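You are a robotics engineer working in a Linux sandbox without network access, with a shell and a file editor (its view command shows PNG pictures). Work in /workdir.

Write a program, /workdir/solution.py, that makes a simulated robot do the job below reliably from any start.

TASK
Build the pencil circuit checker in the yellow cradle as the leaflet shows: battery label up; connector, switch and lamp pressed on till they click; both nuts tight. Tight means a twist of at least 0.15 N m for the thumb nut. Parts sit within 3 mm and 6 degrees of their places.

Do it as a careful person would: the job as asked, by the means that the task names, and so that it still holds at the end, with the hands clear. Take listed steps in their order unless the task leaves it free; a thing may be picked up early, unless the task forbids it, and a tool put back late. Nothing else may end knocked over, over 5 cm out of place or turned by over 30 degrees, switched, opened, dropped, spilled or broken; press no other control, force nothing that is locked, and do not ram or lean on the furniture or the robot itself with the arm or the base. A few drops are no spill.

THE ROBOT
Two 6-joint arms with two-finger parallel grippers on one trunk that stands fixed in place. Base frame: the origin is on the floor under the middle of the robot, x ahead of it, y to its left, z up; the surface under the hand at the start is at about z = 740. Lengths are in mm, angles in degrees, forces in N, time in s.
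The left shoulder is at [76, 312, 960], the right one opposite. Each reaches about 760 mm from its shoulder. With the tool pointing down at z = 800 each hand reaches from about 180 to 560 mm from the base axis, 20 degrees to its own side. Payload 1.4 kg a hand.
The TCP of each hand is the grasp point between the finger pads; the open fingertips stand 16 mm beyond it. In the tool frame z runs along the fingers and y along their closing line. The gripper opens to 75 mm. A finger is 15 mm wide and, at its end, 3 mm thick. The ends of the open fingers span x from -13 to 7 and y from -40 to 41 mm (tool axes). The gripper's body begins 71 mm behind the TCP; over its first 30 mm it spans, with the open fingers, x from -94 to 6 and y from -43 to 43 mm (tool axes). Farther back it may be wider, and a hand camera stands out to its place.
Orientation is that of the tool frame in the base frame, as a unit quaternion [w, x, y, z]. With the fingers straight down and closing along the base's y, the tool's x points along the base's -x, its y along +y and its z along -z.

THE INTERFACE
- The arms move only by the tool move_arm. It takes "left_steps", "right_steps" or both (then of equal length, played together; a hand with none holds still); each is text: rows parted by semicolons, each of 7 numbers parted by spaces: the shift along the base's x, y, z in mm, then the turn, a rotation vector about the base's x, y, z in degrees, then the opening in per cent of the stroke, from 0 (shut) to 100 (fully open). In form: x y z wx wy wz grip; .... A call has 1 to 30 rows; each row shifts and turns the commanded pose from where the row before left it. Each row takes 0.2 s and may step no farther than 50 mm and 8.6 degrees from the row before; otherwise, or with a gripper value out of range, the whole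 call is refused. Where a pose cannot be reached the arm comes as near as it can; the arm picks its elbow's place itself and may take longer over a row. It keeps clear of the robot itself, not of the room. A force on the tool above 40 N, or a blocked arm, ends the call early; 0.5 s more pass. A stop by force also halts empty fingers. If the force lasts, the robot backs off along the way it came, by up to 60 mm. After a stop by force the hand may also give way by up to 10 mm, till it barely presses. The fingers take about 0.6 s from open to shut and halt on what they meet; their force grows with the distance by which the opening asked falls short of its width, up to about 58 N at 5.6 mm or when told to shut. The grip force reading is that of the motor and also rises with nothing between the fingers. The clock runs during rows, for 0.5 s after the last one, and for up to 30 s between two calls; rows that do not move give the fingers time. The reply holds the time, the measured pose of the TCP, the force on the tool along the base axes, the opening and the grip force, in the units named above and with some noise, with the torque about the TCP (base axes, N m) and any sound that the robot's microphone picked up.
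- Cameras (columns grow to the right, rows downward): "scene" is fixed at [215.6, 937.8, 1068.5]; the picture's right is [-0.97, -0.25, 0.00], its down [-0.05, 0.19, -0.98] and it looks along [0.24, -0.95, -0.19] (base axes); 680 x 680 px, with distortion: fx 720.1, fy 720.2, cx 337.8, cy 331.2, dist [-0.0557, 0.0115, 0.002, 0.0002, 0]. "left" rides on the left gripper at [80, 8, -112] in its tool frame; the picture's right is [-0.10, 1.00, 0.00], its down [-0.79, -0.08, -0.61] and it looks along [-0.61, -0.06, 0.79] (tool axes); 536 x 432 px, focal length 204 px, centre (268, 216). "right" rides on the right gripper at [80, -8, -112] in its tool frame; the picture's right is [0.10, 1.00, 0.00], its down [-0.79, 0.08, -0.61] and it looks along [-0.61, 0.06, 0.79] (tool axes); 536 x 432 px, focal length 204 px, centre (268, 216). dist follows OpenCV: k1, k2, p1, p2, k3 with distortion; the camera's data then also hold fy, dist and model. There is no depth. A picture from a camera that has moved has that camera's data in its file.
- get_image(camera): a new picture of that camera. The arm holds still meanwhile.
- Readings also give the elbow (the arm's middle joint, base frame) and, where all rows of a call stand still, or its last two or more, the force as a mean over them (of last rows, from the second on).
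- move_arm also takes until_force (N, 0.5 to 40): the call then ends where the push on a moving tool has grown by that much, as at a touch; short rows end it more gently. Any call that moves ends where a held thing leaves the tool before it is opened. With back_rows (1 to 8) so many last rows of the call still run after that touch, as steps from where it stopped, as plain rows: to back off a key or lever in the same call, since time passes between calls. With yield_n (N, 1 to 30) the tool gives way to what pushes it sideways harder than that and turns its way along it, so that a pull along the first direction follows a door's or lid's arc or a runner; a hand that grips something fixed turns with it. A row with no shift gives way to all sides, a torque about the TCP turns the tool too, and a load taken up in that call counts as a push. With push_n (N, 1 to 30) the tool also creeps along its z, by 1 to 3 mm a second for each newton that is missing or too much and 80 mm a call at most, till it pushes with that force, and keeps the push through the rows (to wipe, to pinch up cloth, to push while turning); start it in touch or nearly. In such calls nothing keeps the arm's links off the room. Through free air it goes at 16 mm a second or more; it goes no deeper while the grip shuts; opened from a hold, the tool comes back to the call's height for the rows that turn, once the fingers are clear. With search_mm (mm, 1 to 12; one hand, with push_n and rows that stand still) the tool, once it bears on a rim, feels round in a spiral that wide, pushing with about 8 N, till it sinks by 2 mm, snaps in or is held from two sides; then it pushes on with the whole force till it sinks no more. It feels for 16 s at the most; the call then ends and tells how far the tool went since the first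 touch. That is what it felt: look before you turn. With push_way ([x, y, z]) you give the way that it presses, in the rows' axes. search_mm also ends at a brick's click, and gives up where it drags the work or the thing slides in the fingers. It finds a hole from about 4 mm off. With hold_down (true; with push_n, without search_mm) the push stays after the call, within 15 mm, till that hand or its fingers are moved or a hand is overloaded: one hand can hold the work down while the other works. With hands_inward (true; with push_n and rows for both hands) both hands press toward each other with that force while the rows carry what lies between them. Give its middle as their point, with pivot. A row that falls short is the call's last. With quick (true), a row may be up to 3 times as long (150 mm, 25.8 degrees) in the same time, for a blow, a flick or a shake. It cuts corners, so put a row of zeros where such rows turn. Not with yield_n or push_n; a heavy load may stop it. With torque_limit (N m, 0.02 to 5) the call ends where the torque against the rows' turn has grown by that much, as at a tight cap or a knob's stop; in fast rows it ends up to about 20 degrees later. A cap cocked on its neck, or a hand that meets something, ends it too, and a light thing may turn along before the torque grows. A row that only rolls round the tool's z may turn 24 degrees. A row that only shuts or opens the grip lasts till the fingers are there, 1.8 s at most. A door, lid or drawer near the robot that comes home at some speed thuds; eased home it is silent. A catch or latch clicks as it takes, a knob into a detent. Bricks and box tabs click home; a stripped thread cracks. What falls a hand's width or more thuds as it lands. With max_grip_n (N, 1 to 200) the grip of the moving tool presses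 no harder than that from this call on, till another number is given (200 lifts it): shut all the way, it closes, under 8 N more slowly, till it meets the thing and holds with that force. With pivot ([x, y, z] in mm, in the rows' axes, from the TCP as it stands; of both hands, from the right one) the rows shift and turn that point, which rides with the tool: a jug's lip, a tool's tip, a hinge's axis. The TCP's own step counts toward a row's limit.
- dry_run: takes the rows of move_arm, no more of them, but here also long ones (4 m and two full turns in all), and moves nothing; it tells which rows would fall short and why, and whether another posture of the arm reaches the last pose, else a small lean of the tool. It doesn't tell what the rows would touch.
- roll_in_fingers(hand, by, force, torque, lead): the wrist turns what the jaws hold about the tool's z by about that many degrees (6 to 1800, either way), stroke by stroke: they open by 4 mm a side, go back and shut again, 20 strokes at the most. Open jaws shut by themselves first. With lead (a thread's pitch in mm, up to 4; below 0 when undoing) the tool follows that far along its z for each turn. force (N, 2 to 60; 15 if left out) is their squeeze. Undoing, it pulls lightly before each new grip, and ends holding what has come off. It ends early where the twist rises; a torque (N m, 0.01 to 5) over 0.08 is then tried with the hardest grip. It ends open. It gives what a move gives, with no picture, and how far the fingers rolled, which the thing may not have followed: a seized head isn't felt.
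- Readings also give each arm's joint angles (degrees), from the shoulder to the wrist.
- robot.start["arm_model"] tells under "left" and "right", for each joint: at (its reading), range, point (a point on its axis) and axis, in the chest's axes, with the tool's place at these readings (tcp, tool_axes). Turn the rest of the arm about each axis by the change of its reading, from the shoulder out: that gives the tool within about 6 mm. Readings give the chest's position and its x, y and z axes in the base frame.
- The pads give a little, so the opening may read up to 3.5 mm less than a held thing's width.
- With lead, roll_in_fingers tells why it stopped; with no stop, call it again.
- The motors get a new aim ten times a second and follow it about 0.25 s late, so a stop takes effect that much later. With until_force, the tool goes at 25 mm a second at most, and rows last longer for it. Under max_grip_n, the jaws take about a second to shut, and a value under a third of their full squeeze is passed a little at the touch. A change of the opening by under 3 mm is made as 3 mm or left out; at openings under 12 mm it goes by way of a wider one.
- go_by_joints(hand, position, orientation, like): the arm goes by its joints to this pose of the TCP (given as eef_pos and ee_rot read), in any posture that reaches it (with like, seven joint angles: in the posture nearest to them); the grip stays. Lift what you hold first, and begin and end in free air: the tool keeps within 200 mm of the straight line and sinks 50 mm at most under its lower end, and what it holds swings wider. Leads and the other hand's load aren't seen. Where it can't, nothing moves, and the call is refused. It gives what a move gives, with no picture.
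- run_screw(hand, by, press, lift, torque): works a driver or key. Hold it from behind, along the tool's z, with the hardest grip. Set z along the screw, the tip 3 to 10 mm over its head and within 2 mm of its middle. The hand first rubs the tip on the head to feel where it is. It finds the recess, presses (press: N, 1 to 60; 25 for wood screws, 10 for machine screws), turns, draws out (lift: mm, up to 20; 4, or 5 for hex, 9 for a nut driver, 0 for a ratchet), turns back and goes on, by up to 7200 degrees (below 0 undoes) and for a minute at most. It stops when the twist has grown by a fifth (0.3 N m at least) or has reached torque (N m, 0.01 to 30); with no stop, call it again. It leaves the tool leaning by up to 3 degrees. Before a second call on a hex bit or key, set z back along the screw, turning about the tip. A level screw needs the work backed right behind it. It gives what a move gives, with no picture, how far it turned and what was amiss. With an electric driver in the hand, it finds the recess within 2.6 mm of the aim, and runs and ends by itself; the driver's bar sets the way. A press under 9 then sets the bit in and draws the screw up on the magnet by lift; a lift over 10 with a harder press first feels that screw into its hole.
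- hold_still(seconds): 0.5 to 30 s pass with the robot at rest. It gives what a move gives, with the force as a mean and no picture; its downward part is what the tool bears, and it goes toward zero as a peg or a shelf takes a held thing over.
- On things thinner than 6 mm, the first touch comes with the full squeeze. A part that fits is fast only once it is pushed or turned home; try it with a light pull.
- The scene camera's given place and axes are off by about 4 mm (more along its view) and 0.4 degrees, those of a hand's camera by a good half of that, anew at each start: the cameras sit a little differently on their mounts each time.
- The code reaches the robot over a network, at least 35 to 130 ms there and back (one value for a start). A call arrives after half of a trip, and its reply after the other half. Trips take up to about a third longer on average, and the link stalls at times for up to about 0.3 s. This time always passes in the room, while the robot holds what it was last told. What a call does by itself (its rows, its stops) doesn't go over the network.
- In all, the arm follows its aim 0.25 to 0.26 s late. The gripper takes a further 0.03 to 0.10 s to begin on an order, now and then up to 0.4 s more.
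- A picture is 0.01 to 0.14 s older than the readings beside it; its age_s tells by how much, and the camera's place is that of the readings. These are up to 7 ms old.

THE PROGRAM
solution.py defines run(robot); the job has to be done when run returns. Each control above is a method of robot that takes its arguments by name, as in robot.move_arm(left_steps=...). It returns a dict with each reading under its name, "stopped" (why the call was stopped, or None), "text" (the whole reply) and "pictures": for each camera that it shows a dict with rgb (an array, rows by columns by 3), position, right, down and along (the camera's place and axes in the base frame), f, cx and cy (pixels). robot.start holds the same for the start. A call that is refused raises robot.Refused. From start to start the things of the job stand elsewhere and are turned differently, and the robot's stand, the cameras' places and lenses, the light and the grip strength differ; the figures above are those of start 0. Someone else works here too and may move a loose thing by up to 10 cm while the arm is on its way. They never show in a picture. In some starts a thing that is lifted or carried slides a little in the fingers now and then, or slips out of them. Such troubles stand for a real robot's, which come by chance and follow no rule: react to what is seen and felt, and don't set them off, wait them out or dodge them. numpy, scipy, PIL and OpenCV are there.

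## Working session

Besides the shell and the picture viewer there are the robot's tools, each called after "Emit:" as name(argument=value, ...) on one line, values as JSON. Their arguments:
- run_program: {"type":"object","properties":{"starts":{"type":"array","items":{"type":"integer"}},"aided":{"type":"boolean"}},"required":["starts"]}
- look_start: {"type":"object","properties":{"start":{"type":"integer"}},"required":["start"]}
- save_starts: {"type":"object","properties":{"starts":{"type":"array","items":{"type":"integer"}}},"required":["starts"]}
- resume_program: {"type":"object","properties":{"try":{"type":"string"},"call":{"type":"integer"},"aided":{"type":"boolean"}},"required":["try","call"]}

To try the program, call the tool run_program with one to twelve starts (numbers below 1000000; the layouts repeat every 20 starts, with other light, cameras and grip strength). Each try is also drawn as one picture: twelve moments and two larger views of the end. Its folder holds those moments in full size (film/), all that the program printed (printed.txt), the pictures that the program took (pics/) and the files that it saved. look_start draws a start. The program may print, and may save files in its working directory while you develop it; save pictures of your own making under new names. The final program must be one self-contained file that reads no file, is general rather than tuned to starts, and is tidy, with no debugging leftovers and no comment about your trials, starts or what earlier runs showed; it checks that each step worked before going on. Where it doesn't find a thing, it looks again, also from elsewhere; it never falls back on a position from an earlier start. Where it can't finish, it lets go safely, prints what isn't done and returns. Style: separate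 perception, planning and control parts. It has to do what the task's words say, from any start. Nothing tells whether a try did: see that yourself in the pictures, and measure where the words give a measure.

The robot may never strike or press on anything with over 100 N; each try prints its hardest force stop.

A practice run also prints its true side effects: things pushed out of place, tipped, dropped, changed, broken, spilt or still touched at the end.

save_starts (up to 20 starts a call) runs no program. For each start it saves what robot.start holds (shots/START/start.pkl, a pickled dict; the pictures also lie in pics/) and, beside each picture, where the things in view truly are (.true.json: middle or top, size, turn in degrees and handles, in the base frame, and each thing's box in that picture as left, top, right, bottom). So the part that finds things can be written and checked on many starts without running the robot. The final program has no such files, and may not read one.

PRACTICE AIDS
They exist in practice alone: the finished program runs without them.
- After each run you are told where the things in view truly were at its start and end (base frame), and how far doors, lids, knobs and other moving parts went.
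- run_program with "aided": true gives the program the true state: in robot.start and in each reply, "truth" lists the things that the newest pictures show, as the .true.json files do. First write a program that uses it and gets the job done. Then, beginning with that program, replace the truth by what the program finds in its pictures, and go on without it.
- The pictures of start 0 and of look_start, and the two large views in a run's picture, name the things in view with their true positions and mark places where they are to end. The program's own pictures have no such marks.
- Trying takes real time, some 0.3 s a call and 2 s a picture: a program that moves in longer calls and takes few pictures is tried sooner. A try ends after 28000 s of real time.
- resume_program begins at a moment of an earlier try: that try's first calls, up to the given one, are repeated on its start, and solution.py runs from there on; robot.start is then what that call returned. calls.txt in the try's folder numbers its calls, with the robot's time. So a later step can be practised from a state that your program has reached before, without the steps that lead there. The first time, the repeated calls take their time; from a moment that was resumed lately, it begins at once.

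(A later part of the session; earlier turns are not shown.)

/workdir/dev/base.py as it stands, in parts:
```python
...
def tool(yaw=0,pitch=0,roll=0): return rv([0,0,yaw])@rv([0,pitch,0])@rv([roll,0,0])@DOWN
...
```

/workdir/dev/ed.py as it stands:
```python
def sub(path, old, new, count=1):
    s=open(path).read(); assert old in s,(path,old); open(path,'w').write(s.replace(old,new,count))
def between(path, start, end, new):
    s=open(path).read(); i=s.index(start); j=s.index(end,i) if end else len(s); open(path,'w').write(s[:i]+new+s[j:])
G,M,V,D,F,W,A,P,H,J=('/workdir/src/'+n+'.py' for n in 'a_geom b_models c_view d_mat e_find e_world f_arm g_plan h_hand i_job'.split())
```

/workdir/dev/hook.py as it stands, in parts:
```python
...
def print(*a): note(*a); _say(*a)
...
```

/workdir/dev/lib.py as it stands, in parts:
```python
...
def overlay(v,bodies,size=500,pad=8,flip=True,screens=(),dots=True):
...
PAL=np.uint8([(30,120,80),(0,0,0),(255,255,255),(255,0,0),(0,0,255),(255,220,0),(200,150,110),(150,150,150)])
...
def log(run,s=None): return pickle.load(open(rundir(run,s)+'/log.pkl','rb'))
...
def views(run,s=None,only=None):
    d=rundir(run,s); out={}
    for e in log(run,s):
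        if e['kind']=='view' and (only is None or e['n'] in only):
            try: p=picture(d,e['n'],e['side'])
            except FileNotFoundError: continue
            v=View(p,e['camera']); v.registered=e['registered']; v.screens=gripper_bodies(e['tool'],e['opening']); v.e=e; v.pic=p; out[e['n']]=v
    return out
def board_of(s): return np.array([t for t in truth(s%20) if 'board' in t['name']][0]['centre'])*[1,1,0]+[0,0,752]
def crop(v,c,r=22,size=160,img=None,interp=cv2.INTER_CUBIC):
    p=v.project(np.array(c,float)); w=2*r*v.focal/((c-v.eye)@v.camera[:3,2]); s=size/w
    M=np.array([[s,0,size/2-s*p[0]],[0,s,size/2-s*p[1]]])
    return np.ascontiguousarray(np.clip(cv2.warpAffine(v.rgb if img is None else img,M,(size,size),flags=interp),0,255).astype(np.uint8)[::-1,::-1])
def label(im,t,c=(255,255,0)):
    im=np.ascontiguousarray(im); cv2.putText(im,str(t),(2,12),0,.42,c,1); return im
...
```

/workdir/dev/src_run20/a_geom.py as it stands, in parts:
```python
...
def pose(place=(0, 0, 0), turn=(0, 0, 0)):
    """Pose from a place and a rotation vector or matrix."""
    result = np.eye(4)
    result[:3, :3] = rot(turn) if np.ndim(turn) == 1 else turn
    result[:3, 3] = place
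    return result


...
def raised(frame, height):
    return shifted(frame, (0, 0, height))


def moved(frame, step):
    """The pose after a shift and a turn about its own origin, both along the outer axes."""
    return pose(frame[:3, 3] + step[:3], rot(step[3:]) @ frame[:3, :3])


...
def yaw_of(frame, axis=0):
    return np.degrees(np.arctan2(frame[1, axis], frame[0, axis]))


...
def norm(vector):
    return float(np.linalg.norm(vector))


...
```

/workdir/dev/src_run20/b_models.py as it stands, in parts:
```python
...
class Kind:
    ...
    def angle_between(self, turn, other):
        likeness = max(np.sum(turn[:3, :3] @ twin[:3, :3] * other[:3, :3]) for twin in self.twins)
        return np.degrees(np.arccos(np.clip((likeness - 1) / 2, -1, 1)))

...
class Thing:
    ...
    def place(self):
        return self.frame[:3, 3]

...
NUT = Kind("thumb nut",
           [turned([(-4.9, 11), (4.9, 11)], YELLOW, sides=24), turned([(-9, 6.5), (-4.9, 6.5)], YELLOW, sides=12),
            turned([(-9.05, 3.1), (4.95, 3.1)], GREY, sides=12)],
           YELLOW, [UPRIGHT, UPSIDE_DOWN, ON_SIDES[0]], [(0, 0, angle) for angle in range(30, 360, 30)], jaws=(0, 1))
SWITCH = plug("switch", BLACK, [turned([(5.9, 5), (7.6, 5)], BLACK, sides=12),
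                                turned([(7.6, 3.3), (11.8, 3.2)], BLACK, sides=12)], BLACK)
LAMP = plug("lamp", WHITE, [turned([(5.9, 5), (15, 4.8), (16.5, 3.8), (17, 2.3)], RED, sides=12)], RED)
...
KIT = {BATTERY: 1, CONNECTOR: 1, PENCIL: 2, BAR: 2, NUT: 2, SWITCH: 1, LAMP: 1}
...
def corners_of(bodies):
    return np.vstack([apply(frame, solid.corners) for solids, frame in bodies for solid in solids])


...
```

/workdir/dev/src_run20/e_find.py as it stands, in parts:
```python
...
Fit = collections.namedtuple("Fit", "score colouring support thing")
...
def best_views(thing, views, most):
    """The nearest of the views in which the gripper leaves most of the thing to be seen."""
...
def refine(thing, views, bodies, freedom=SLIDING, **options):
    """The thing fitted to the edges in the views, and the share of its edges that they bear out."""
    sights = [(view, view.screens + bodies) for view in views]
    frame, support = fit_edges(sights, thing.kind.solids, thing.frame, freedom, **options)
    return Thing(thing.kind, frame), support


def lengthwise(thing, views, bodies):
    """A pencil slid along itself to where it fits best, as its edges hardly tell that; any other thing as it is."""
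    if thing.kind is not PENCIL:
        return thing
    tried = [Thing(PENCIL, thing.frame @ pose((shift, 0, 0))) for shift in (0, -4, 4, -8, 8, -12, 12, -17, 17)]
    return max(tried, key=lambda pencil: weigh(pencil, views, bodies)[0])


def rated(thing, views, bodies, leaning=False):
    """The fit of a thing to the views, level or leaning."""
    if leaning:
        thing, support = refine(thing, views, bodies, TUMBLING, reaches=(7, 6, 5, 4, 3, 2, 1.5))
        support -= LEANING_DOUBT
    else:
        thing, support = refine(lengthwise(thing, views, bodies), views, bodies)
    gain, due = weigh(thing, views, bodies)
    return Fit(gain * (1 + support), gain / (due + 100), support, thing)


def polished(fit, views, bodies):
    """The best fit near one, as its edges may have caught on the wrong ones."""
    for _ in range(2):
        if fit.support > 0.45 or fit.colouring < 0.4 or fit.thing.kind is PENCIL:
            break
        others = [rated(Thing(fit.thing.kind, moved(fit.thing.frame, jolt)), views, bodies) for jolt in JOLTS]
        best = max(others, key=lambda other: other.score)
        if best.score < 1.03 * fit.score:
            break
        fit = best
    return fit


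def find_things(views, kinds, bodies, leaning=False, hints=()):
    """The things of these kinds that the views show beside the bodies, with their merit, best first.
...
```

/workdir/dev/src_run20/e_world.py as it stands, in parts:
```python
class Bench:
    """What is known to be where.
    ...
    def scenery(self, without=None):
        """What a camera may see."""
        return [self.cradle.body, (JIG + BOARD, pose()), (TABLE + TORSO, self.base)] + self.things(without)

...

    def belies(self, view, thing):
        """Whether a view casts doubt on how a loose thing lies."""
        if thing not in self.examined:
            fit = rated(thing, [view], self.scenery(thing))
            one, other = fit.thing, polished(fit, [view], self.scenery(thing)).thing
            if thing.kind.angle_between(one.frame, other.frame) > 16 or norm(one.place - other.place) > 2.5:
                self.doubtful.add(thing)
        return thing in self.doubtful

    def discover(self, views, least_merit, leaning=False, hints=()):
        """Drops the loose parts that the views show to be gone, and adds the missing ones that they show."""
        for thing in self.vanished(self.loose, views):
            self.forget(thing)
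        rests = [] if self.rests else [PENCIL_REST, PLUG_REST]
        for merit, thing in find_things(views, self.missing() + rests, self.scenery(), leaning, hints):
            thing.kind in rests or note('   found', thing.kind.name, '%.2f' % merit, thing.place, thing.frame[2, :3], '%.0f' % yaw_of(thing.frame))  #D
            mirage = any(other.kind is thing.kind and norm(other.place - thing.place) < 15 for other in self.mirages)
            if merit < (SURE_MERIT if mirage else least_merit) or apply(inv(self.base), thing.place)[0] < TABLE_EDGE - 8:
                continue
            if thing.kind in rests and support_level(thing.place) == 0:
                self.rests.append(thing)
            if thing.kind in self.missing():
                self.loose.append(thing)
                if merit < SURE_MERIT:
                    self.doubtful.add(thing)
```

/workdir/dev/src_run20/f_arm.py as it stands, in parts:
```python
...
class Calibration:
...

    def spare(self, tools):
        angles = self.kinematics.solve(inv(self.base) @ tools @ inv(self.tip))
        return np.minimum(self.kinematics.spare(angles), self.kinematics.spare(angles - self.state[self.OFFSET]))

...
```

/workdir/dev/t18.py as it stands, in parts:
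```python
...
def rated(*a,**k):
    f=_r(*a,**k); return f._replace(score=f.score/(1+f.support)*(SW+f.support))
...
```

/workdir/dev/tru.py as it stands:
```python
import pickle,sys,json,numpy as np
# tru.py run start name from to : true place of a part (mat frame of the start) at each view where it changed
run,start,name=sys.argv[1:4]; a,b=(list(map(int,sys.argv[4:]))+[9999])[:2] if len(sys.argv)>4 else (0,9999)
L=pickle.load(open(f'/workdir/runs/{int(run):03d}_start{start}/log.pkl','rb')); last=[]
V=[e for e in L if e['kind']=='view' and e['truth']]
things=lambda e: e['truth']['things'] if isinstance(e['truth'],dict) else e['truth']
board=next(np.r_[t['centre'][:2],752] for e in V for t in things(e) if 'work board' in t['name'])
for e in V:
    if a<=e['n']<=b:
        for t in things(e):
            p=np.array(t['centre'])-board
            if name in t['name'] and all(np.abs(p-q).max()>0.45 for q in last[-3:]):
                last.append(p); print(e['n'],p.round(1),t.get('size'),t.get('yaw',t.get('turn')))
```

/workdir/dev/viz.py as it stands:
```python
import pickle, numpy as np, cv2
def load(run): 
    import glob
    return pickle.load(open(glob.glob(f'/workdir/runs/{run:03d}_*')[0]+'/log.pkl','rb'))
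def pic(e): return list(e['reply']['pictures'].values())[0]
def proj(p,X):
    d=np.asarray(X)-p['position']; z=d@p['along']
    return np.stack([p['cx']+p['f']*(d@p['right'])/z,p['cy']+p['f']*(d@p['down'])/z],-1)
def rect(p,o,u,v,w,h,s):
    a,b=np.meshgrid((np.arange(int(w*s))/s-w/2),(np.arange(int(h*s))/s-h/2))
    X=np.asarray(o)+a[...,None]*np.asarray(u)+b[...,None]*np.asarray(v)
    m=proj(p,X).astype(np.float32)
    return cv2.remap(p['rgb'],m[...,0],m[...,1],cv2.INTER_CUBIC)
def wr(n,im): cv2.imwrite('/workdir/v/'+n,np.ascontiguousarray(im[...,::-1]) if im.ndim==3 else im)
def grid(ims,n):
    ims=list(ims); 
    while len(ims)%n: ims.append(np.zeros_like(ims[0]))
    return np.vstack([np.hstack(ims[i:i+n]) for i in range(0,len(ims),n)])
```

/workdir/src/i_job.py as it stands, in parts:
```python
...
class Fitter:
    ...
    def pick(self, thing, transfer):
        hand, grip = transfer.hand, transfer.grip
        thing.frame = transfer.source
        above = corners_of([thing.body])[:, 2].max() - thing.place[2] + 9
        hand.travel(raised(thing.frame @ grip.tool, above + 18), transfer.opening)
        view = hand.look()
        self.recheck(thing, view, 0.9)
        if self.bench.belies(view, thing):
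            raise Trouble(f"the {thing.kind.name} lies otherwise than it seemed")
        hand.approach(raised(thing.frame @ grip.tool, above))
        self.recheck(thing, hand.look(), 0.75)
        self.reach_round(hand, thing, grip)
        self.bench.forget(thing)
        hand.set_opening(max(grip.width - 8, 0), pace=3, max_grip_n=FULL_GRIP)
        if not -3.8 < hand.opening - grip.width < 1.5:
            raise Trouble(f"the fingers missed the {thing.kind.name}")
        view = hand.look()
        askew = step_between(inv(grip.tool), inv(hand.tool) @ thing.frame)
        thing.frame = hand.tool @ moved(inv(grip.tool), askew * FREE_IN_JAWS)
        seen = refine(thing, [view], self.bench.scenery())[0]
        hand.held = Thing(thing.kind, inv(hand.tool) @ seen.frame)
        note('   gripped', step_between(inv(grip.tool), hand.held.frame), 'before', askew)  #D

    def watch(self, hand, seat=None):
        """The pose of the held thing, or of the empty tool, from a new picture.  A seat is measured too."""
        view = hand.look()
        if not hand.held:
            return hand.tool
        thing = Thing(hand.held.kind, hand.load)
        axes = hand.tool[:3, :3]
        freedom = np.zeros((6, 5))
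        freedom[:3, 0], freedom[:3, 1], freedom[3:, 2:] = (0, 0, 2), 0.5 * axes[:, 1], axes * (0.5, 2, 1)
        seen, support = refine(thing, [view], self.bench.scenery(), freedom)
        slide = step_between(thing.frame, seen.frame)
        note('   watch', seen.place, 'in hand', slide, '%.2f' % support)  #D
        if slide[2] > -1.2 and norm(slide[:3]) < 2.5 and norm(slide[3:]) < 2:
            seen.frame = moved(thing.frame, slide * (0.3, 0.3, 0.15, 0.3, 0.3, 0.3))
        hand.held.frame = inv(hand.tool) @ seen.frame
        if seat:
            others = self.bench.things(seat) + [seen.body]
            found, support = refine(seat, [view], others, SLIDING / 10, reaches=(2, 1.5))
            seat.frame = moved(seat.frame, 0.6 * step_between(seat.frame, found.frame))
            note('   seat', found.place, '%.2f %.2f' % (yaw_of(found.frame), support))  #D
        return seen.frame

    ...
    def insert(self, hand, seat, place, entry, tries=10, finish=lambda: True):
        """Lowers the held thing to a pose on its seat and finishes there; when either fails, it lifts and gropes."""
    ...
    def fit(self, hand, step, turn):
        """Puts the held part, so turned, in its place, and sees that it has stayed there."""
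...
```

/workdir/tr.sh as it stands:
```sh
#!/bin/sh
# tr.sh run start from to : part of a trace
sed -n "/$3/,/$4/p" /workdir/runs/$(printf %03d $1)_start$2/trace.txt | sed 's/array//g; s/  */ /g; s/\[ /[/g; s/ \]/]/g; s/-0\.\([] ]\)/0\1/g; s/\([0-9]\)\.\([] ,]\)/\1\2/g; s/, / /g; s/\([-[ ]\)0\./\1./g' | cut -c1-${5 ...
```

```bash
cd /workdir && export OMP_NUM_THREADS=1 && cat > /tmp/e2.py <<'EOF'
import sys; sys.path.insert(0,'dev')
from ed import *
sub(F,'return Fit(gain * (1 + support),','return Fit(gain * (0.25 + support),')
EOF
python3 /tmp/e2.py; cat > /tmp/a.py <<'EOF'
exec(open('/workdir/dev/lib.py').read())
note=lambda *a:None
_p=polished
def polished(fit,views,bodies):
    o=_p(fit,views,bodies); print('   pol',fit.thing.kind.name,'%.0f %.2f %.2f'%fit[:3],'%.0f'%yaw_of(fit.thing.frame),'->','%.0f %.2f %.2f'%o[:3],'%.0f'%yaw_of(o.thing.frame)); return o
b=Bench(); b.base=pose(-board_of(172))
vs=list(views(20,172,only=range(40)).values())
for m,t in find_things(vs,[LAMP],b.scenery())[:1]: print(m,t.place,yaw_of(t.frame))
s=best_views(t,vs,3); print(rated(Thing(LAMP,pose(t.place,(0,0,30))),s,b.scenery())[:3])
vs=list(views(20,172,only=[499,501,503]).values())
for m,t in find_things(vs,[LAMP],b.scenery(),True,[t])[:1]: print(m,t.place,yaw_of(t.frame))
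b.base=pose(-board_of(164))
import re
ns=[e['n'] for e in log(20,164) if e['kind']=='view' and 674<e['n']<755]; print(ns)
for sel in ([676,678,680],[699,701,703],[725,727,729]):
    vs=list(views(20,164,only=sel).values())
    for m,t in find_things(vs,[SWITCH],b.scenery(),True,[Thing(SWITCH,pose((-31,-300,14),(0,0,166)))])[:1]: print(len(vs),m,t.place,yaw_of(t.frame))
EOF
python3 /tmp/a.py
```

```text
   pol lamp 3564 1.05 0.31 -43 -> 3564 1.05 0.31 -43
   pol lamp 954 0.82 0.47 134 -> 954 0.82 0.47 134
   pol lamp 119 0.35 0.24 -134 -> 119 0.35 0.24 -134
   pol lamp 1331 0.31 0.25 -105 -> 1331 0.31 0.25 -105
1.3054791620638888 [ 49.98 256.62   9.85] -42.89630444967035
(np.float64(2909.456434490151), np.float64(0.781748423956999), np.float64(0.28199646100080017))
   pol lamp 1763 0.67 0.37 135 -> 1763 0.67 0.37 135
   pol lamp 396 0.47 0.37 -12 -> 512 0.55 0.41 -10
1.0307100422682993 [ 146.04 -242.97   14.  ] 134.58383352466836
[676, 678, 680, 682, 684, 686, 691, 693, 695, 697, 699, 701, 703, 706, 708, 710, 712, 717, 719, 721, 723, 725, 727, 729, 731, 733, 735, 740, 742, 744, 746, 748, 750, 752, 754]
   pol switch 2385 1.02 0.28 166 -> 2385 1.02 0.28 166
   pol switch 543 0.52 0.14 18 -> 543 0.52 0.14 18
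   pol switch 164 0.62 0.29 135 -> 164 0.62 0.29 135
   pol switch 186 0.52 0.28 -171 -> 186 0.52 0.28 -171
   pol switch 40 0.31 0.18 -0 -> 40 0.31 0.18 -0
3 1.2812249057179708 [ -29.34 -299.87   14.  ] 166.27305447499413
   pol switch 2375 1.00 0.29 166 -> 2375 1.00 0.29 166
   pol switch 450 0.45 0.14 17 -> 646 0.58 0.21 106
   pol switch 187 0.50 0.29 -171 -> 187 0.50 0.29 -171
   pol switch 52 0.13 0.18 92 -> 52 0.13 0.18 92
   pol switch 42 0.31 0.21 80 -> 42 0.31 0.21 80
3 1.2946091984178123 [ -31.42 -299.89   14.  ] 166.1644625363197
   pol switch 2502 1.03 0.31 167 -> 2502 1.03 0.31 167
   pol switch 503 0.33 0.25 76 -> 503 0.33 0.25 76
   pol switch 176 0.69 0.32 175 -> 176 0.69 0.32 175
   pol switch 193 0.51 0.28 -169 -> 193 0.51 0.28 -169
3 1.3050681990547046 [ -31.69 -299.95   14.  ] 166.66179516867282
```

```bash
cd /workdir && export OMP_NUM_THREADS=1 && cat > /tmp/e2.py <<'EOF'
import sys; sys.path.insert(0,'dev')
from ed import *
sub(F,'if fit.support > 0.45 or','if fit.support > 0.52 or')
between(W,'    def belies(','    def discover(','''    def belies(self, view, thing):
        """Whether a view casts doubt on how a loose thing lies or, for an examined one, plainly corrects it."""
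        fit = rated(thing, [view], self.scenery(thing))
        best = polished(fit, [view], self.scenery(thing))
        one, other = fit.thing, best.thing
        if thing.kind.angle_between(one.frame, other.frame) < 16 and norm(one.place - other.place) < 2.5:
            return False
        if thing not in self.examined:
            self.doubtful.add(thing)
        elif best.score > 1.5 * fit.score:
            thing.frame = other.frame
        return thing in self.doubtful or thing.frame is other.frame

''')
sub(J,'''        if not -3.8 < hand.opening - grip.width < 1.5:
            raise''','''        if not hand.spans(grip.width):
            crosswise = Thing(thing.kind, moved(thing.frame, np.array([0, 0, 0, 0, 0, 90])))
            if hand.spans(np.ptp(corners_of([crosswise.body]) @ (thing.frame @ grip.tool)[:3, 1])):
                self.bench.loose.append(crosswise)
                self.bench.examined.add(crosswise)
            raise''')
sub(H,'''    def spare(self, tools):
        return self.calibration.spare(tools)
''','''    def spans(self, width):
        """Whether the opening is that of a firm grip on something so wide."""
        return -3.8 < self.opening - width < 1.5

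    def spare(self, tools):
        return self.calibration.spare(tools)
''')
EOF
python3 /tmp/e2.py; ./tr.sh 20 171 "STEP near thumb" "strokes" 210 | grep -v " look \|seat\|line up\|recheck" | grep -v "^ #[0-9]* t=.*g75 " | head -44; python3 dev/tru.py 20 171 nut | tail -22 | head -12
```

```text
STEP near thumb nut
 plan thumb nut True 22.1 ('right' 'open 35/22' ([-6.35 0  11]) 'pick z,x' ([.36 .35 -.87]) ([-.62 -.61 -.5]) 'put' ([-44.1  -.28 47.3]) ([0 0 1]) ([.35 .35 -.87]) ([-.61 -.61 -.5]))
 #452 t=658/1228 r 10 [56.3 60.5 -25.4 14.7 -13.2 -6] g35 F [.7 .7 .1] T [-.05 .01 .0] w 35.5 .1 
 #454 t=661/1234 r 10 [-.9 -.2 -22.5 .2 .4 -2.2] g35 F [.1 .1 .8] T [.01 .01 .01] w 35.5 .0 
 #456 t=663/1238 r 3 [.9 -.6 -13.3 -.4 -.1 -2.4] g35 F [-.3 -.2 .8] T [-.01 .01 .01] w 35.5 .1 
 at grip [-1.66 1.3 .13 .27 -.3 -2.79]
 #458 t=664/1241 r 2 [-1.2 1.1 .1 .1 0 -4.3] g35 F [-.4 -.7 -.7] T [-.02 .0 -.01] w 35.5 .0 
 at grip [.41 .58 3.99 .33 -.22 -.69]
 #460 t=665/1244 r 2 [-.2 .7 2.3 .1 0 -2.7] g35 F [.1 -.5 .0] T [-.01 .0 .0] w 35.5 .0 
 at grip [-.07 -1.21 -.17 -.28 .04 1.87]
 #462 t=668/1251 r 8 [0 0 0 0 0 0] g14 {'max_grip_n': 200.0} F [.02 -.12 -.12] T [.01 .03 .03] w 19.4 51.2 
 gripped [1.83 .01 -.41 -.46 .21 -.79] before [.42 -.79 .41 -.84 .2 -1.95]
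 #464 t=672/1262 r 19 [-151.6 -60.3 53.6 .2 -.2 8.3] g14 F [.1 .3 -.3] T [.02 -.01 -.01] w 19.4 50.9 
 watch [-45.38 .5 63.42] in hand [.02 -.02 .13 .06 -.07 0] .27
 #466 t=675/1271 r 10 [1.5 -.7 -9.8 .1 -.2 2.6] g14 F [-.2 -.4 .6] T [-.01 -.01 -.04] w 19.4 51.4 
 watch [-44.17 .47 55.79] in hand [.13 -.13 .13 -.1 .13 -.01] .26
 #468 t=678/1279 r 10 [.2 -.5 -1.8 -.1 0 -.4] g14 F [.4 -.8 .1] T [-.01 .04 -.02] w 19.4 51.3 
 watch [-43.85 -1.47 54.27] in hand [.01 -.01 .6 -.73 .79 -.02] .27
 #470 t=681/1287 r 10 [-.6 1.4 -.3 .3 -.2 0] g14 F [-.2 -.4 .6] T [.0 .02 -.04] w 19.4 51.3 
 watch [-44.27 1.15 52.93] in hand [.22 -.23 .06 .08 .06 -.06] .29
 #472 t=684/1296 r 10 [.4 -.8 .2 0 0 -.1] g14 F [-.3 .5 .2] T [-.03 .04 -.01] w 19.4 51.0 
 watch [-44.37 -.27 53.87] in hand [.06 -.06 .42 -.38 .5 -.05] .26
 #474 t=685/1301 r 3 [.1 .2 -3.6 .1 -.2 -.1] g14 F [-.8 -.9 1.0] T [-.01 .01 .0] w 19.4 50.8 
 watch [-44.56 -.3 48.91] in hand [-.07 .08 -.13 .28 -.21 -.05] .25
 lowered 2.6 [.46 .54 .88 -.26 .18 -.21] -.8
 #476 t=686/1308 r 3 [-.2 .1 -3.6 -.3 .2 -.1] g14 F [-2.8 -3.4 8.7] T [-.01 .05 .04] w 19.4 50.7 
 watch [-44.17 -.23 48.73] in hand [.02 -.02 -.16 .23 -.22 -.01] .22
 lowered -1.0 [.13 .41 -2.57 -.27 .17 -.06] 2.6
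 #478 t=688/1314 r 2 [0 0 0 0 0 0] g32 F [-1.56 -1.28 1.92] T [-.07 .02 -.01] w 32.5 .1 
 #479 t=689/1316 r 5 [.7 -1 29.9 .2 -.1 0] g32 F [.3 -.2 -.4] T [.0 .0 -.03] w 32.5 .0 
 FITTED near thumb nut [-.13 -.41 0 0 0 0] False
 weights thu -.83/2437
near thumb nut: it has not stayed in its place
 weights bat .81/5077 con .62/722 pen 1.11/1724 pen .62/1769 cla .74/2406 cla .92/12117 thu 1.08/1773
STEP near thumb nut
 weights lam 1.01/770 swi .86/713
 found thumb nut 1.49 [-10.06 78.11 11] [0 1 0] 163
 plan thumb nut True 31.2 ('left' 'open 35/22' ([8.98 0  8.98]) 'pick z,x' ([-.2  -.68 -.71]) ([.2  .68 -.71]) 'put' ([-44.05 .19 47.3]) ([0 0 1]) ([-.36 -.61 -.71]) ([-.36 -.61 .71]))
 #490 t=715/1356 l 26 [166.4 -375.1 -153.9 -45.4 -26.3 -99.3] g35 F [.1 .2 .5] T [.02 .03 .0] w 35.0 .0 
 #492 t=718/1361 l 10 [.5 1.6 -21.1 -.5 -.2 5.5] g35 F [.0 -.9 .9] T [.01 .01 -.01] w 35.0 .0 
 #494 t=719/1364 l 4 [.5 1.6 -19.6 .3 .1 -2.6] g35 F [-1.6 .8 .8] T [.0 .03 -.01] w 35.0 .0 
 at grip [-1.11 .61 .84 -.09 .1 .6]
 #496 t=721/1369 l 8 [0 0 0 0 0 0] g14 {'max_grip_n': 200.0} F [-.44 -.14 .13] T [.02 -.04 .03] w 19.4 52.0 
 gripped [-.63 -.15 -1.02 -.83 -.09 -.83] before [-.86 -.68 -.79 -.42 -.09 -.39]
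502 [50.  0. 38.] [22.0, 22.0, 14.0] 35.0
504 [-45.   0.  50.] [22.0, 22.0, 14.0] 172.0
506 [-45.  -1.  45.] [22.0, 22.0, 14.0] 172.0
506 [49.  0. 38.] [22.0, 22.0, 14.0] 36.0
508 [-45.   0.  44.] [22.0, 22.0, 14.0] 172.0
523 [-44.   1.  43.] [22.0, 22.0, 14.0] -57.0
523 [50. -1. 38.] [22.0, 22.0, 14.0] 35.0
532 [-44.   0.  43.] [22.0, 22.0, 14.0] 79.0
537 [-44.   0.  42.] [22.0, 22.0, 14.0] -146.0
547 [-44.   0.  41.] [22.0, 22.0, 14.0] 123.0
547 [50. -1. 38.] [22.0, 22.0, 14.0] 35.0
552 [-44.   0.  40.] [22.0, 22.0, 14.0] -101.0
```

```bash
cd /workdir && cat dev/nuts.py; python3 dev/nuts.py 20 | head -30; python3 dev/tru.py 20 171 nut 470 482
```

```text
import re,sys,glob
import numpy as np
run=int(sys.argv[1])
num=lambda s:[float(x) for x in re.findall(r'-?\d+\.?\d*(?:e-?\d+)?',s)]
for d in sorted(glob.glob(f'/workdir/runs/{run:03d}_*')):
    for part in open(d+'/trace.txt').read().split('  strokes')[1:]:
        L=part.split('STEP')[0].split('\n'); hard=False; T=[]; z=[]; n=0; stops=[]; ts=[]
        for l in L:
            if ' t=' in l: ts.append(num(l.split(' t=')[1])[0])
            if 'straddle' in l: z.append(num(l)[0])
            if 'torque_limit' in l:
                n+=1
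                if 'stopped' in l: stops.append(n)
            if "'max_grip_n': 200" in l: hard=True
            if hard and ' T [' in l: T.append(('%.0f'%(100*num(l.split(' T [')[1])[2]))+('!'+l.split("'heard': ")[1][:8] if 'heard' in l else ''))
        print(d[-3:],re.sub(' +',' ',L[0])[:44],'| %.0fs'%(ts[-1]-ts[0]),n,'stops',stops,'z',z[0],z[-1],'T',' '.join(T[int(sys.argv[2]) if len(sys.argv)>2 else 0:][:40]))
160  left [ 0.47 0.17 -0.87] 90 | 304s 25 stops [25] z 46.1 40.3 T 0 5 12 15 21 23 25 25 33 34 43 3 -3
160  left [ 0.08 0.02 -1. ] 90 | 200s 25 stops [25] z 46.4 39.9 T -6 11 19 23 26 27 34 30 31 19 13 17 34 37 43 -1 2
161  right [ 0.02 0.09 -1. ] 95 | 213s 25 stops [25] z 46.9 39.8 T -5 19 15 18 18 15 6 9 22 35 29 32 31 38 43 1 0
161  right [-0. 0. -1.] 230 | 110s 10 stops [10] z 46.3 39.4 T 3 14 13 21 23 23 31 29 39 44 2 -1
162  left [ 0.41 0.11 -0.91] 95 | 289s 24 stops [24] z 46.1 40.0 T 2 11 9 19 12 19 23 32 40 33 1 0
162  left [ 0. 0. -1.] 230 | 132s 10 stops [10] z 45.3 39.0 T 3 7 10 14 20 21 24 21 17 15 14 23 30 32 37 45 1 -1
163  right [ 0.09 0.24 -0.97] 95 | 230s 24 stops [24] z 46.3 38.9 T 3 10 12 10 18 25 29 26 31 36 39 -2 -2
163  right [-0. 0. -1.] 230 | 117s 10 stops [10] z 46.9 40.2 T -4 7 12 12 18 20 15 19 20 23 25 34 35 38 1 -1
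164  right [ 0.06 0.16 -0.98] 95 | 207s 24 stops [24] z 45.7 40.3 T 3 13 10 19 24 21 23 33 33 36 45 6 0
164  right [-0. 0. -1.] 230 | 124s 10 stops [10] z 47.1 38.6 T 1 13 12 19 18 21 27 37 26 20 12 14 23 34 33 42 4 2
165  left [ 0. 0. -1.] 230 | 116s 10 stops [10] z 45.4 39.3 T 0 11 11 19 18 24 38 36 37 1 0
165  left [ 0. 0. -1.] 235 | 119s 10 stops [10] z 46.3 39.4 T 3 11 14 30 32 26 29 34 33 42 1 1
166  left [ 0.17 -0.02 -0.98] 95 | 220s 24 stops [24] z 46.0 40.4 T -1 9 13 14 17 25 28 28 30 34 37 31 25 18 5 16 25 38 40 49 3 -1
166  left [ 0. 0. -1.] 235 | 117s 10 stops [10] z 45.8 39.3 T 0 10 14 21 20 24 18 31 35 48 3 1
167  right [ 0.09 0.33 -0.94] 95 | 259s 25 stops [25] z 46.1 41.1 T 0 10 12 24 25 30 34 28 32 36 35 33 27 26 15 23 39 42 54 3 0
167  right [-0. 0. -1.] 230 | 115s 10 stops [10] z 46.0 39.6 T 4 8 17 16 15 22 25 33 34 35 38 0 2
171  right [ 0.03 0.17 -0.98] 95 | 217s 24 stops [24] z 46.1 40.8 T 5 9 16 15 21 19 24 26 34 34 40 -3 3
171  right [-0. 0. -1.] 235 | 125s 10 stops [10] z 46.4 39.1 T 0 8 12 19 20 32 25 20 19 11 15 25 31 32 41 41 1 -4
172  left [ 0. 0. -1.] 235 | 116s 10 stops [10] z 47.1 40.1 T -1 12 17 16 23 29 35 32 42 0 1
172  left [ 0. 0. -1.] 235 | 129s 10 stops [10] z 46.6 40.4 T -5 11 14 14 19 31 23 27 32 31 34 24 22 16 23 40 37 43 -1 -1
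173  left [ 0. 0. -1.] 235 | 126s 10 stops [10] z 45.9 40.6 T -2 7 12 14 13 18 21 23 25 27 29 33 36 40 5 -1
173  left [ 0. 0. -1.] 235 | 114s 10 stops [10] z 45.9 39.1 T -1 13 16 21 40 35 38 2 -2
175  right [ 0.04 0.17 -0.98] 90 | 211s 25 stops [25] z 45.3 40.3 T 1 10 18 16 25 26 30 34 33 44 2 1
175  right [-0. 0. -1.] 130 | 152s 17 stops [17] z 46.1 39.1 T 2 22 21 21 22 29 33 37 38 -1 -6
471 [-43.   4.  53.] [22.0, 22.0, 14.0] -115.0
471 [50.  0. 38.] [22.0, 22.0, 14.0] 35.0
473 [-43.   2.  54.] [22.0, 22.0, 14.0] -114.0
475 [-43.   2.  49.] [22.0, 22.0, 14.0] -114.0
477 [-42.   2.  49.] [22.0, 22.0, 14.0] -115.0
477 [50.  0. 38.] [22.0, 22.0, 14.0] 35.0
480 [-11.  77.  10.] [22.0, 22.0, 14.0] -15.0
```

```bash
cd /workdir && cat > /tmp/a.py <<'EOF'
exec(open('/workdir/dev/lib.py').read())
vs=views(20,171,only=[453,455,457,461,463,465,473,477])
A=[];B=[];C=[]
for n,v in vs.items():
    e=v.e
    f=e['tool']@e['held'][1] if e['held'] else vs[463].e['tool']@vs[463].e['held'][1]
    A.append(label(crop(v,f[:3,3],22,200),n)); B.append(overlay(v,[(NUT.solids,f)],200,pad=10)); C.append(crop(v,f[:3,3],22,200,img=PAL[v.colours],interp=cv2.INTER_NEAREST))
    print(n,f[:3,3],[np.array(t['centre'])-board_of(171) for t in e['truth'] if 'nut' in t['name']])
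wr('a.png',np.vstack([np.hstack(x) for x in (A,B,C)]))
EOF
export OMP_NUM_THREADS=1; python3 /tmp/a.py; ./tr.sh 20 171 "#452 " "#466 " 150 | grep "look\|recheck"
```

```text
 #453 look [104.2 58 56.4] off [-.6 .6 .2 -.2 .2 .1] 
 recheck [-.38 -.24 -1.82] .62 .96
 #455 look [102.4 58.6 33.2] off [-.5 0 0 -.1 .1 -.1] 
 recheck [.22 .06 -2.29] .60 1.02
 #457 look [105 56.8 19.9] off [.3 -1.5 .1 0 0 0] 
 recheck [.13 .14 -2.57] .74 .93
 #459 look [102.7 57.7 16.1] off [0 -1.2 -.7 -.1 .2 -.1] 
 recheck [-.05 .02 -2.28] .73 1.01
 #461 look [103.1 59.5 20.2] off [.3 -1.3 -.6 -.1 .2 0] 
 recheck [-.09 -.03 -.06] .67 .95
 #463 look [102.6 59.2 20.6] off [-.2 -.6 -.6 -.1 .1 0] 
 #465 look [-48.8 -2.5 74.8] off [-.4 -.4 -.4 -.2 .2 0] Traceback (most recent call last):
  File "/tmp/a.py", line 6, in <module>
    f=e['tool']@e['held'][1] if e['held'] else vs[463].e['tool']@vs[463].e['held'][1]
                                                                 ~~~~~~~~~~~~~~~~~^^^
TypeError: 'NoneType' object is not subscriptable
```

View /workdir/v/a.png

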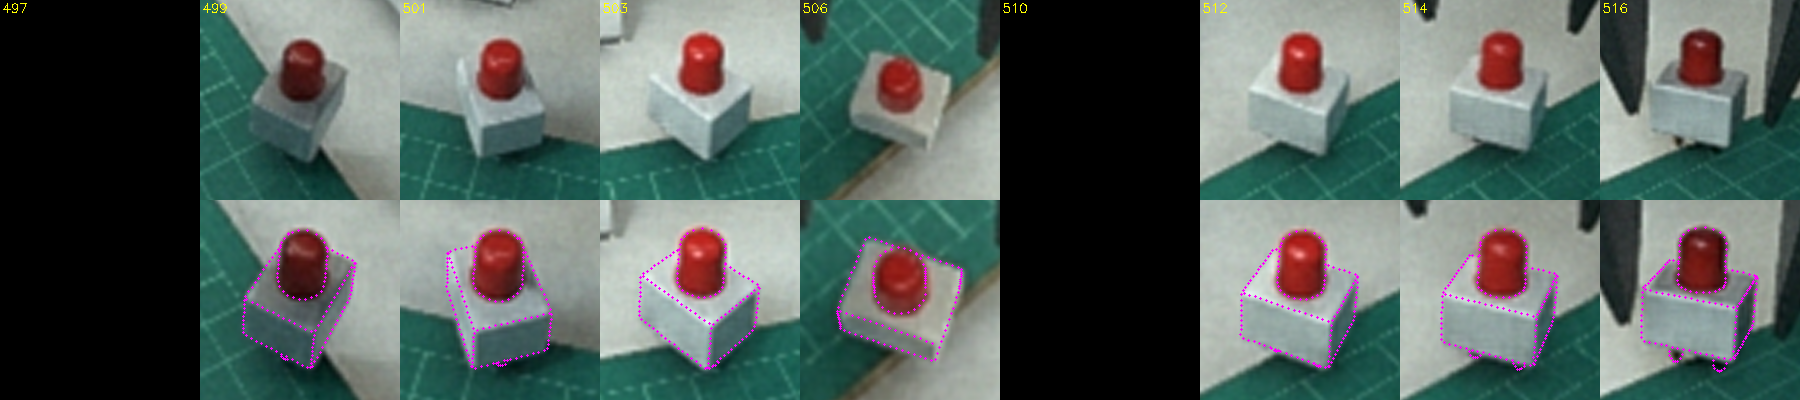

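```bash
cd /workdir && sed -i "s/vs\[463\].e\['held'\]/vs[465].e['held']/" /tmp/a.py; export OMP_NUM_THREADS=1; python3 /tmp/a.py
```

```text
453 [106.36  61.77   9.05] [array([108.,  62.,   7.]), array([50.,  0., 38.])]
455 [106.36  61.77   9.05] [array([108.,  62.,   7.]), array([50.,  0., 38.])]
457 [106.36  61.77   9.05] [array([108.,  62.,   7.]), array([50.,  0., 38.])]
461 [106.36  61.77   9.05] [array([108.,  62.,   7.]), array([50.,  0., 38.])]
463 [106.36  61.77   9.05] [array([109.,  64.,   9.]), array([50.,  0., 38.])]
465 [-45.4    0.52  63.28] [array([-43.,   3.,  64.]), array([50.,  0., 38.])]
473 [-44.44  -0.2   53.45] [array([-43.,   2.,  54.]), array([50.,  0., 38.])]
477 [-44.19  -0.21  48.89] [array([-42.,   2.,  49.]), array([50.,  0., 38.])]
```

View /workdir/v/a.png

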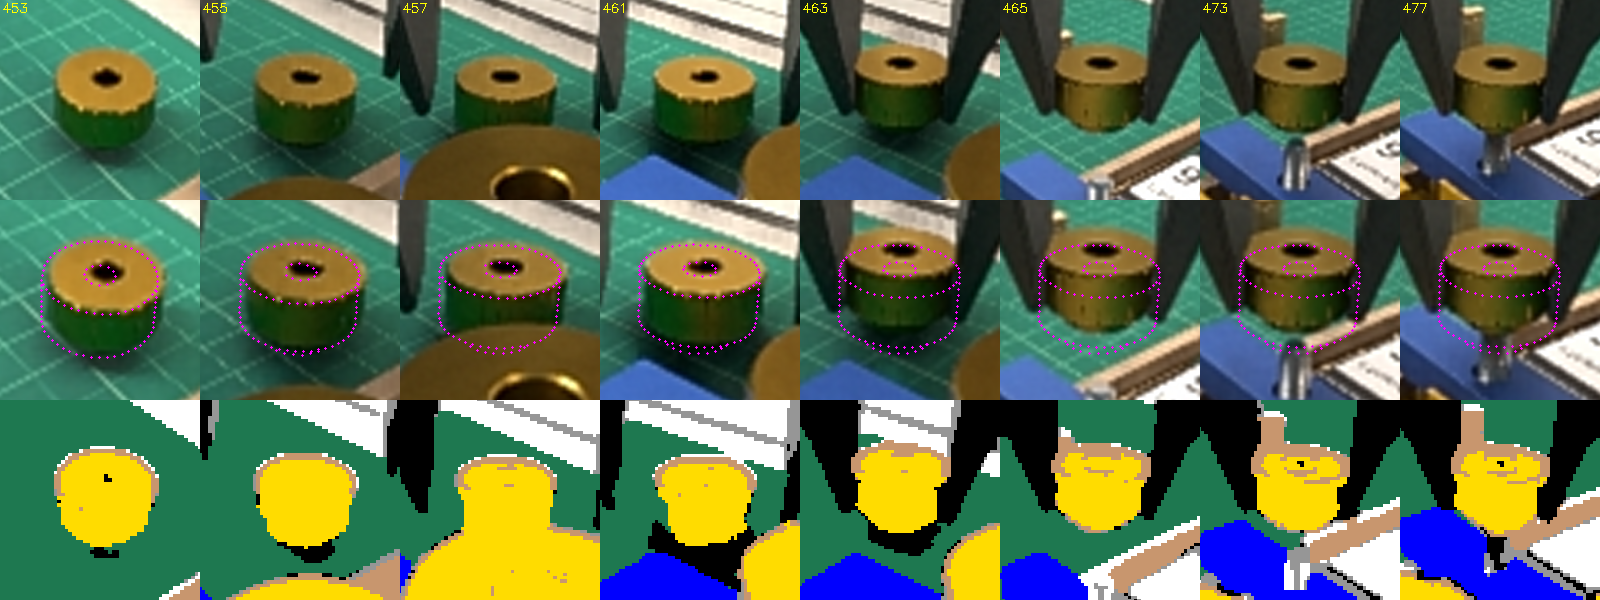

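```bash
cd /workdir && cat > dev/t19.py <<'EOF'
exec(open('/workdir/dev/lib.py').read())
cv2.setNumThreads(1); note=lambda *a:None
K={k.name:k for k in KIT}; run=int(sys.argv[1]); stats=collections.defaultdict(list)
for s in map(int,sys.argv[2:]):
    ns=[e['n'] for e in log(run,s) if e['kind']=='view' and e['held']]
    b=Bench(); b.base=pose(-board_of(s)); sc=b.scenery(); out=[]
    for n,v in views(run,s,only=ns).items():
        e=v.e; thing=Thing(K[e['held'][0]],e['tool']@e['held'][1]); axes=e['tool'][:3,:3]
        freedom = np.zeros((6, 5))
        freedom[:3, 0], freedom[:3, 1], freedom[3:, 2:] = (0, 0, 2), 0.5 * axes[:, 1], axes * (0.5, 2, 1)
        a,sa=refine(thing,[v],sc,freedom); stats[thing.kind.name].append(sa)
        if sa<0.5:
            c,sc_=max((refine(Thing(thing.kind,raised(thing.frame,h)),[v],sc,freedom) for h in (3,-3)),key=lambda f:f[1])
            if sc_>1.15*sa and norm(c.place-a.place)>0.8:
                out.append('%d %s %.2f>%.2f %.1f'%(n,thing.kind.name[:3],sa,sc_,c.place[2]-a.place[2]))
    print(s,' | '.join(out),flush=True)
for k,x in stats.items(): print(k,np.quantile(x,(.02,.1,.5,.9)))
EOF
export OMP_NUM_THREADS=1; (python3 dev/t19.py 20 160 161 162 163 164 165 > /tmp/o1.txt 2>&1 & python3 dev/t19.py 20 166 167 171 172 173 175 > /tmp/o2.txt 2>&1; wait); cat /tmp/o1.txt /tmp/o2.txt | cut -c1-900
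```

```text
160 103 con 0.21>0.24 4.1
161 99 con 0.22>0.30 3.5 | 101 con 0.18>0.28 3.2 | 103 con 0.18>0.25 3.0 | 105 con 0.19>0.24 3.1
162 99 con 0.24>0.29 -2.6
163 
164 
165 
battery [0.43 0.46 0.55 0.63]
connector [0.19 0.25 0.4  0.52]
pencil [0.41 0.48 0.61 0.74]
clamp bar [0.4  0.49 0.6  0.72]
thumb nut [0.38 0.44 0.58 0.68]
switch [0.24 0.24 0.34 0.4 ]
lamp [0.29 0.34 0.54 0.62]
166 183 pen 0.43>0.51 2.5
167 112 con 0.25>0.30 -2.1
171 465 thu 0.27>0.61 3.8 | 467 thu 0.26>0.62 3.8 | 469 thu 0.27>0.62 3.3 | 471 thu 0.29>0.59 3.7 | 473 thu 0.26>0.60 3.4 | 475 thu 0.25>0.60 3.9 | 477 thu 0.22>0.62 4.0
172 
173 254 thu 0.31>0.47 1.7
175 101 con 0.19>0.31 2.7 | 105 con 0.19>0.22 4.8 | 183 pen 0.39>0.46 2.6 | 185 pen 0.36>0.42 2.6 | 187 pen 0.38>0.44 2.2
battery [0.41 0.44 0.51 0.63]
connector [0.2  0.26 0.38 0.52]
pencil [0.39 0.49 0.68 0.75]
clamp bar [0.45 0.52 0.64 0.67]
thumb nut [0.25 0.31 0.5  0.61]
switch [0.25 0.28 0.35 0.4 ]
lamp [0.38 0.43 0.5  0.56]
```

```bash
cd /workdir && cat > /tmp/e2.py <<'EOF'
import sys; sys.path.insert(0,'dev')
from ed import *
sub(F,'''def lengthwise(''','''def refine_held(thing, view, bodies, axes):
    """A thing fitted as it may have slid and turned between fingers with these axes."""
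    freedom = np.zeros((6, 5))
    freedom[:3, 0], freedom[:3, 1], freedom[3:, 2:] = (0, 0, 2), 0.5 * axes[:, 1], axes * (0.5, 2, 1)
    seen, support = refine(thing, [view], bodies, freedom)
    others = [refine(Thing(thing.kind, raised(thing.frame, height)), [view], bodies, freedom)
              for height in (3, -3) if support < 0.45]
    return max([(seen, support + 0.15)] + others, key=lambda fit: fit[1])[0]


def lengthwise(''')
between(J,'''        axes = hand.tool[:3, :3]
        freedom''','''        slide = step''','''        seen = refine_held(thing, view, self.bench.scenery(), hand.tool[:3, :3])
''')
sub(J,"""'in hand', slide, '%.2f' % support)  #D""","""'in hand', slide)  #D""")
EOF
python3 /tmp/e2.py; ./tr.sh 20 175 "STEP near clamp" "FITTED near clamp" 210 | grep "plan\|CAUGHT\|gripped\|FITTED\|near clamp" | head -24; ./tr.sh 20 175 "STEP near clamp" "FITTED near clamp" 170 | grep -B9 "CAUGHT" | sed -n 22,32p; grep "FITTED.*pencil\|FITTED.*bar" runs/020_start175/trace.txt
```

```text
STEP near clamp bar
 plan clamp bar True 9.5 ('right' 'open 75/62' ([0  0  12.7]) 'pick z,x' ([0 0 -1]) ([-.99 -.16 0]) 'put' ([-44.17 -.16 27]) ([0 0 1]) ([0 0 -1]) ([-1 -0 0]))
 gripped [-.35 .24 -1.25 0 .11 .14] before [-.21 -.66 -1.26 -.04 .11 .18]
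 CAUGHT at 5.5 spot [0 0] landed [-.25 1.1] lead [.13 -.55]
 CAUGHT at 5.6 spot [0 0] landed [-.62 .36] lead [.44 -.73]
 CAUGHT at 5.6 spot [.2 -.2] landed [-.07 .24] lead [.57 -.95]
 CAUGHT at 5.5 spot [.2 -.4] landed [.08 .02] lead [.63 -1.16]
 CAUGHT at 5.5 spot [0 -.8] landed [.07 -.46] lead [.59 -1.33]
 CAUGHT at 5.5 spot [.6 .4] landed [.34 -.46] lead [.73 -.9]
 CAUGHT at 5.4 spot [.6 .6] landed [.31 -.37] lead [.87 -.41]
 CAUGHT at 5.5 spot [.4 .8] landed [.4 .15] lead [.87 -.09]
 CAUGHT at 5.4 spot [.2 1] landed [.5 1.17] lead [.72 -.17]
 CAUGHT at 5.5 spot [-1 -.8] landed [-.73 .03] lead [.59 -.59]
near clamp bar: it keeps catching on the way down
STEP near clamp bar
 plan clamp bar True 12.1 ('right' 'open 27/14' ([-25  0  14.2]) 'pick z,x' ([-0 0 -1]) ([.16 -.99 0]) 'put' ([-43.26 -.57 27]) ([0 0 1]) ([0 0 -1]) ([-0 -1 0]))
 gripped [-.2 .04 -.78 0 .02 .01] before [.24 1.06 -.78 .1 .02 -.32]
 CAUGHT at 6.1 spot [0 0] landed [.35 -.14] lead [-.18 .07]
 CAUGHT at 4.3 spot [-.4 .2] landed [-.28 .03] lead [-.23 .16]
 CAUGHT at 3.4 spot [.2 .6] landed [.39 -.51] lead [-.33 .71]
 FITTED near clamp bar [-.39 .78 0 0 0 -.62] False
--
 lowered 3.6 [-.41 .34 -2.11 -.16 .1 .02] 2.2
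 #277 t=410/794 r 3 [-.1 .1 -4.5 -.1 0 0] g54 F [.7 .0 8.8] T [.17 .02 .0] w 61.0 56.0 
 #278 look [-44.1 -1.2 43.7] off [.7 -.5 1.3 .2 -.1 -.1] 
 watch [-43.83 -.64 32.21] in hand [0 -.01 .01 -.01 .01 .02] .68
 lowered -1.0 [-.08 .03 -6.19 -.59 -.25 .2] 6.5
 #279 t=412/798 r 4 [.1 0 -.1 0 0 0] g54 F [-.1 -2.1 8.6] T [.15 .02 -.01] w 61.0 56.2 
 #280 look [-44.4 -.7 43.6] off [.7 -.4 1.3 .2 0 -.2] 
 watch [-44.18 -.18 32.05] in hand [0 -.03 -.01 -.02 .04 -.01] .66
 lowered -1.0 [.27 -.44 -6.05 -.85 -.54 .28] 6.6
 CAUGHT at 5.6 spot [.2 -.2] landed [-.07 .24] lead [.57 -.95]
  FITTED right pencil [2.11 0.51 0.   0.   0.   0.12] False
  FITTED left pencil [-0.08 -0.61  0.    0.    0.    0.02] False
  FITTED far clamp bar [ 0.46  0.67  0.    0.    0.   -0.06] False
  FITTED near clamp bar [-0.39  0.78  0.    0.    0.   -0.62] False
```

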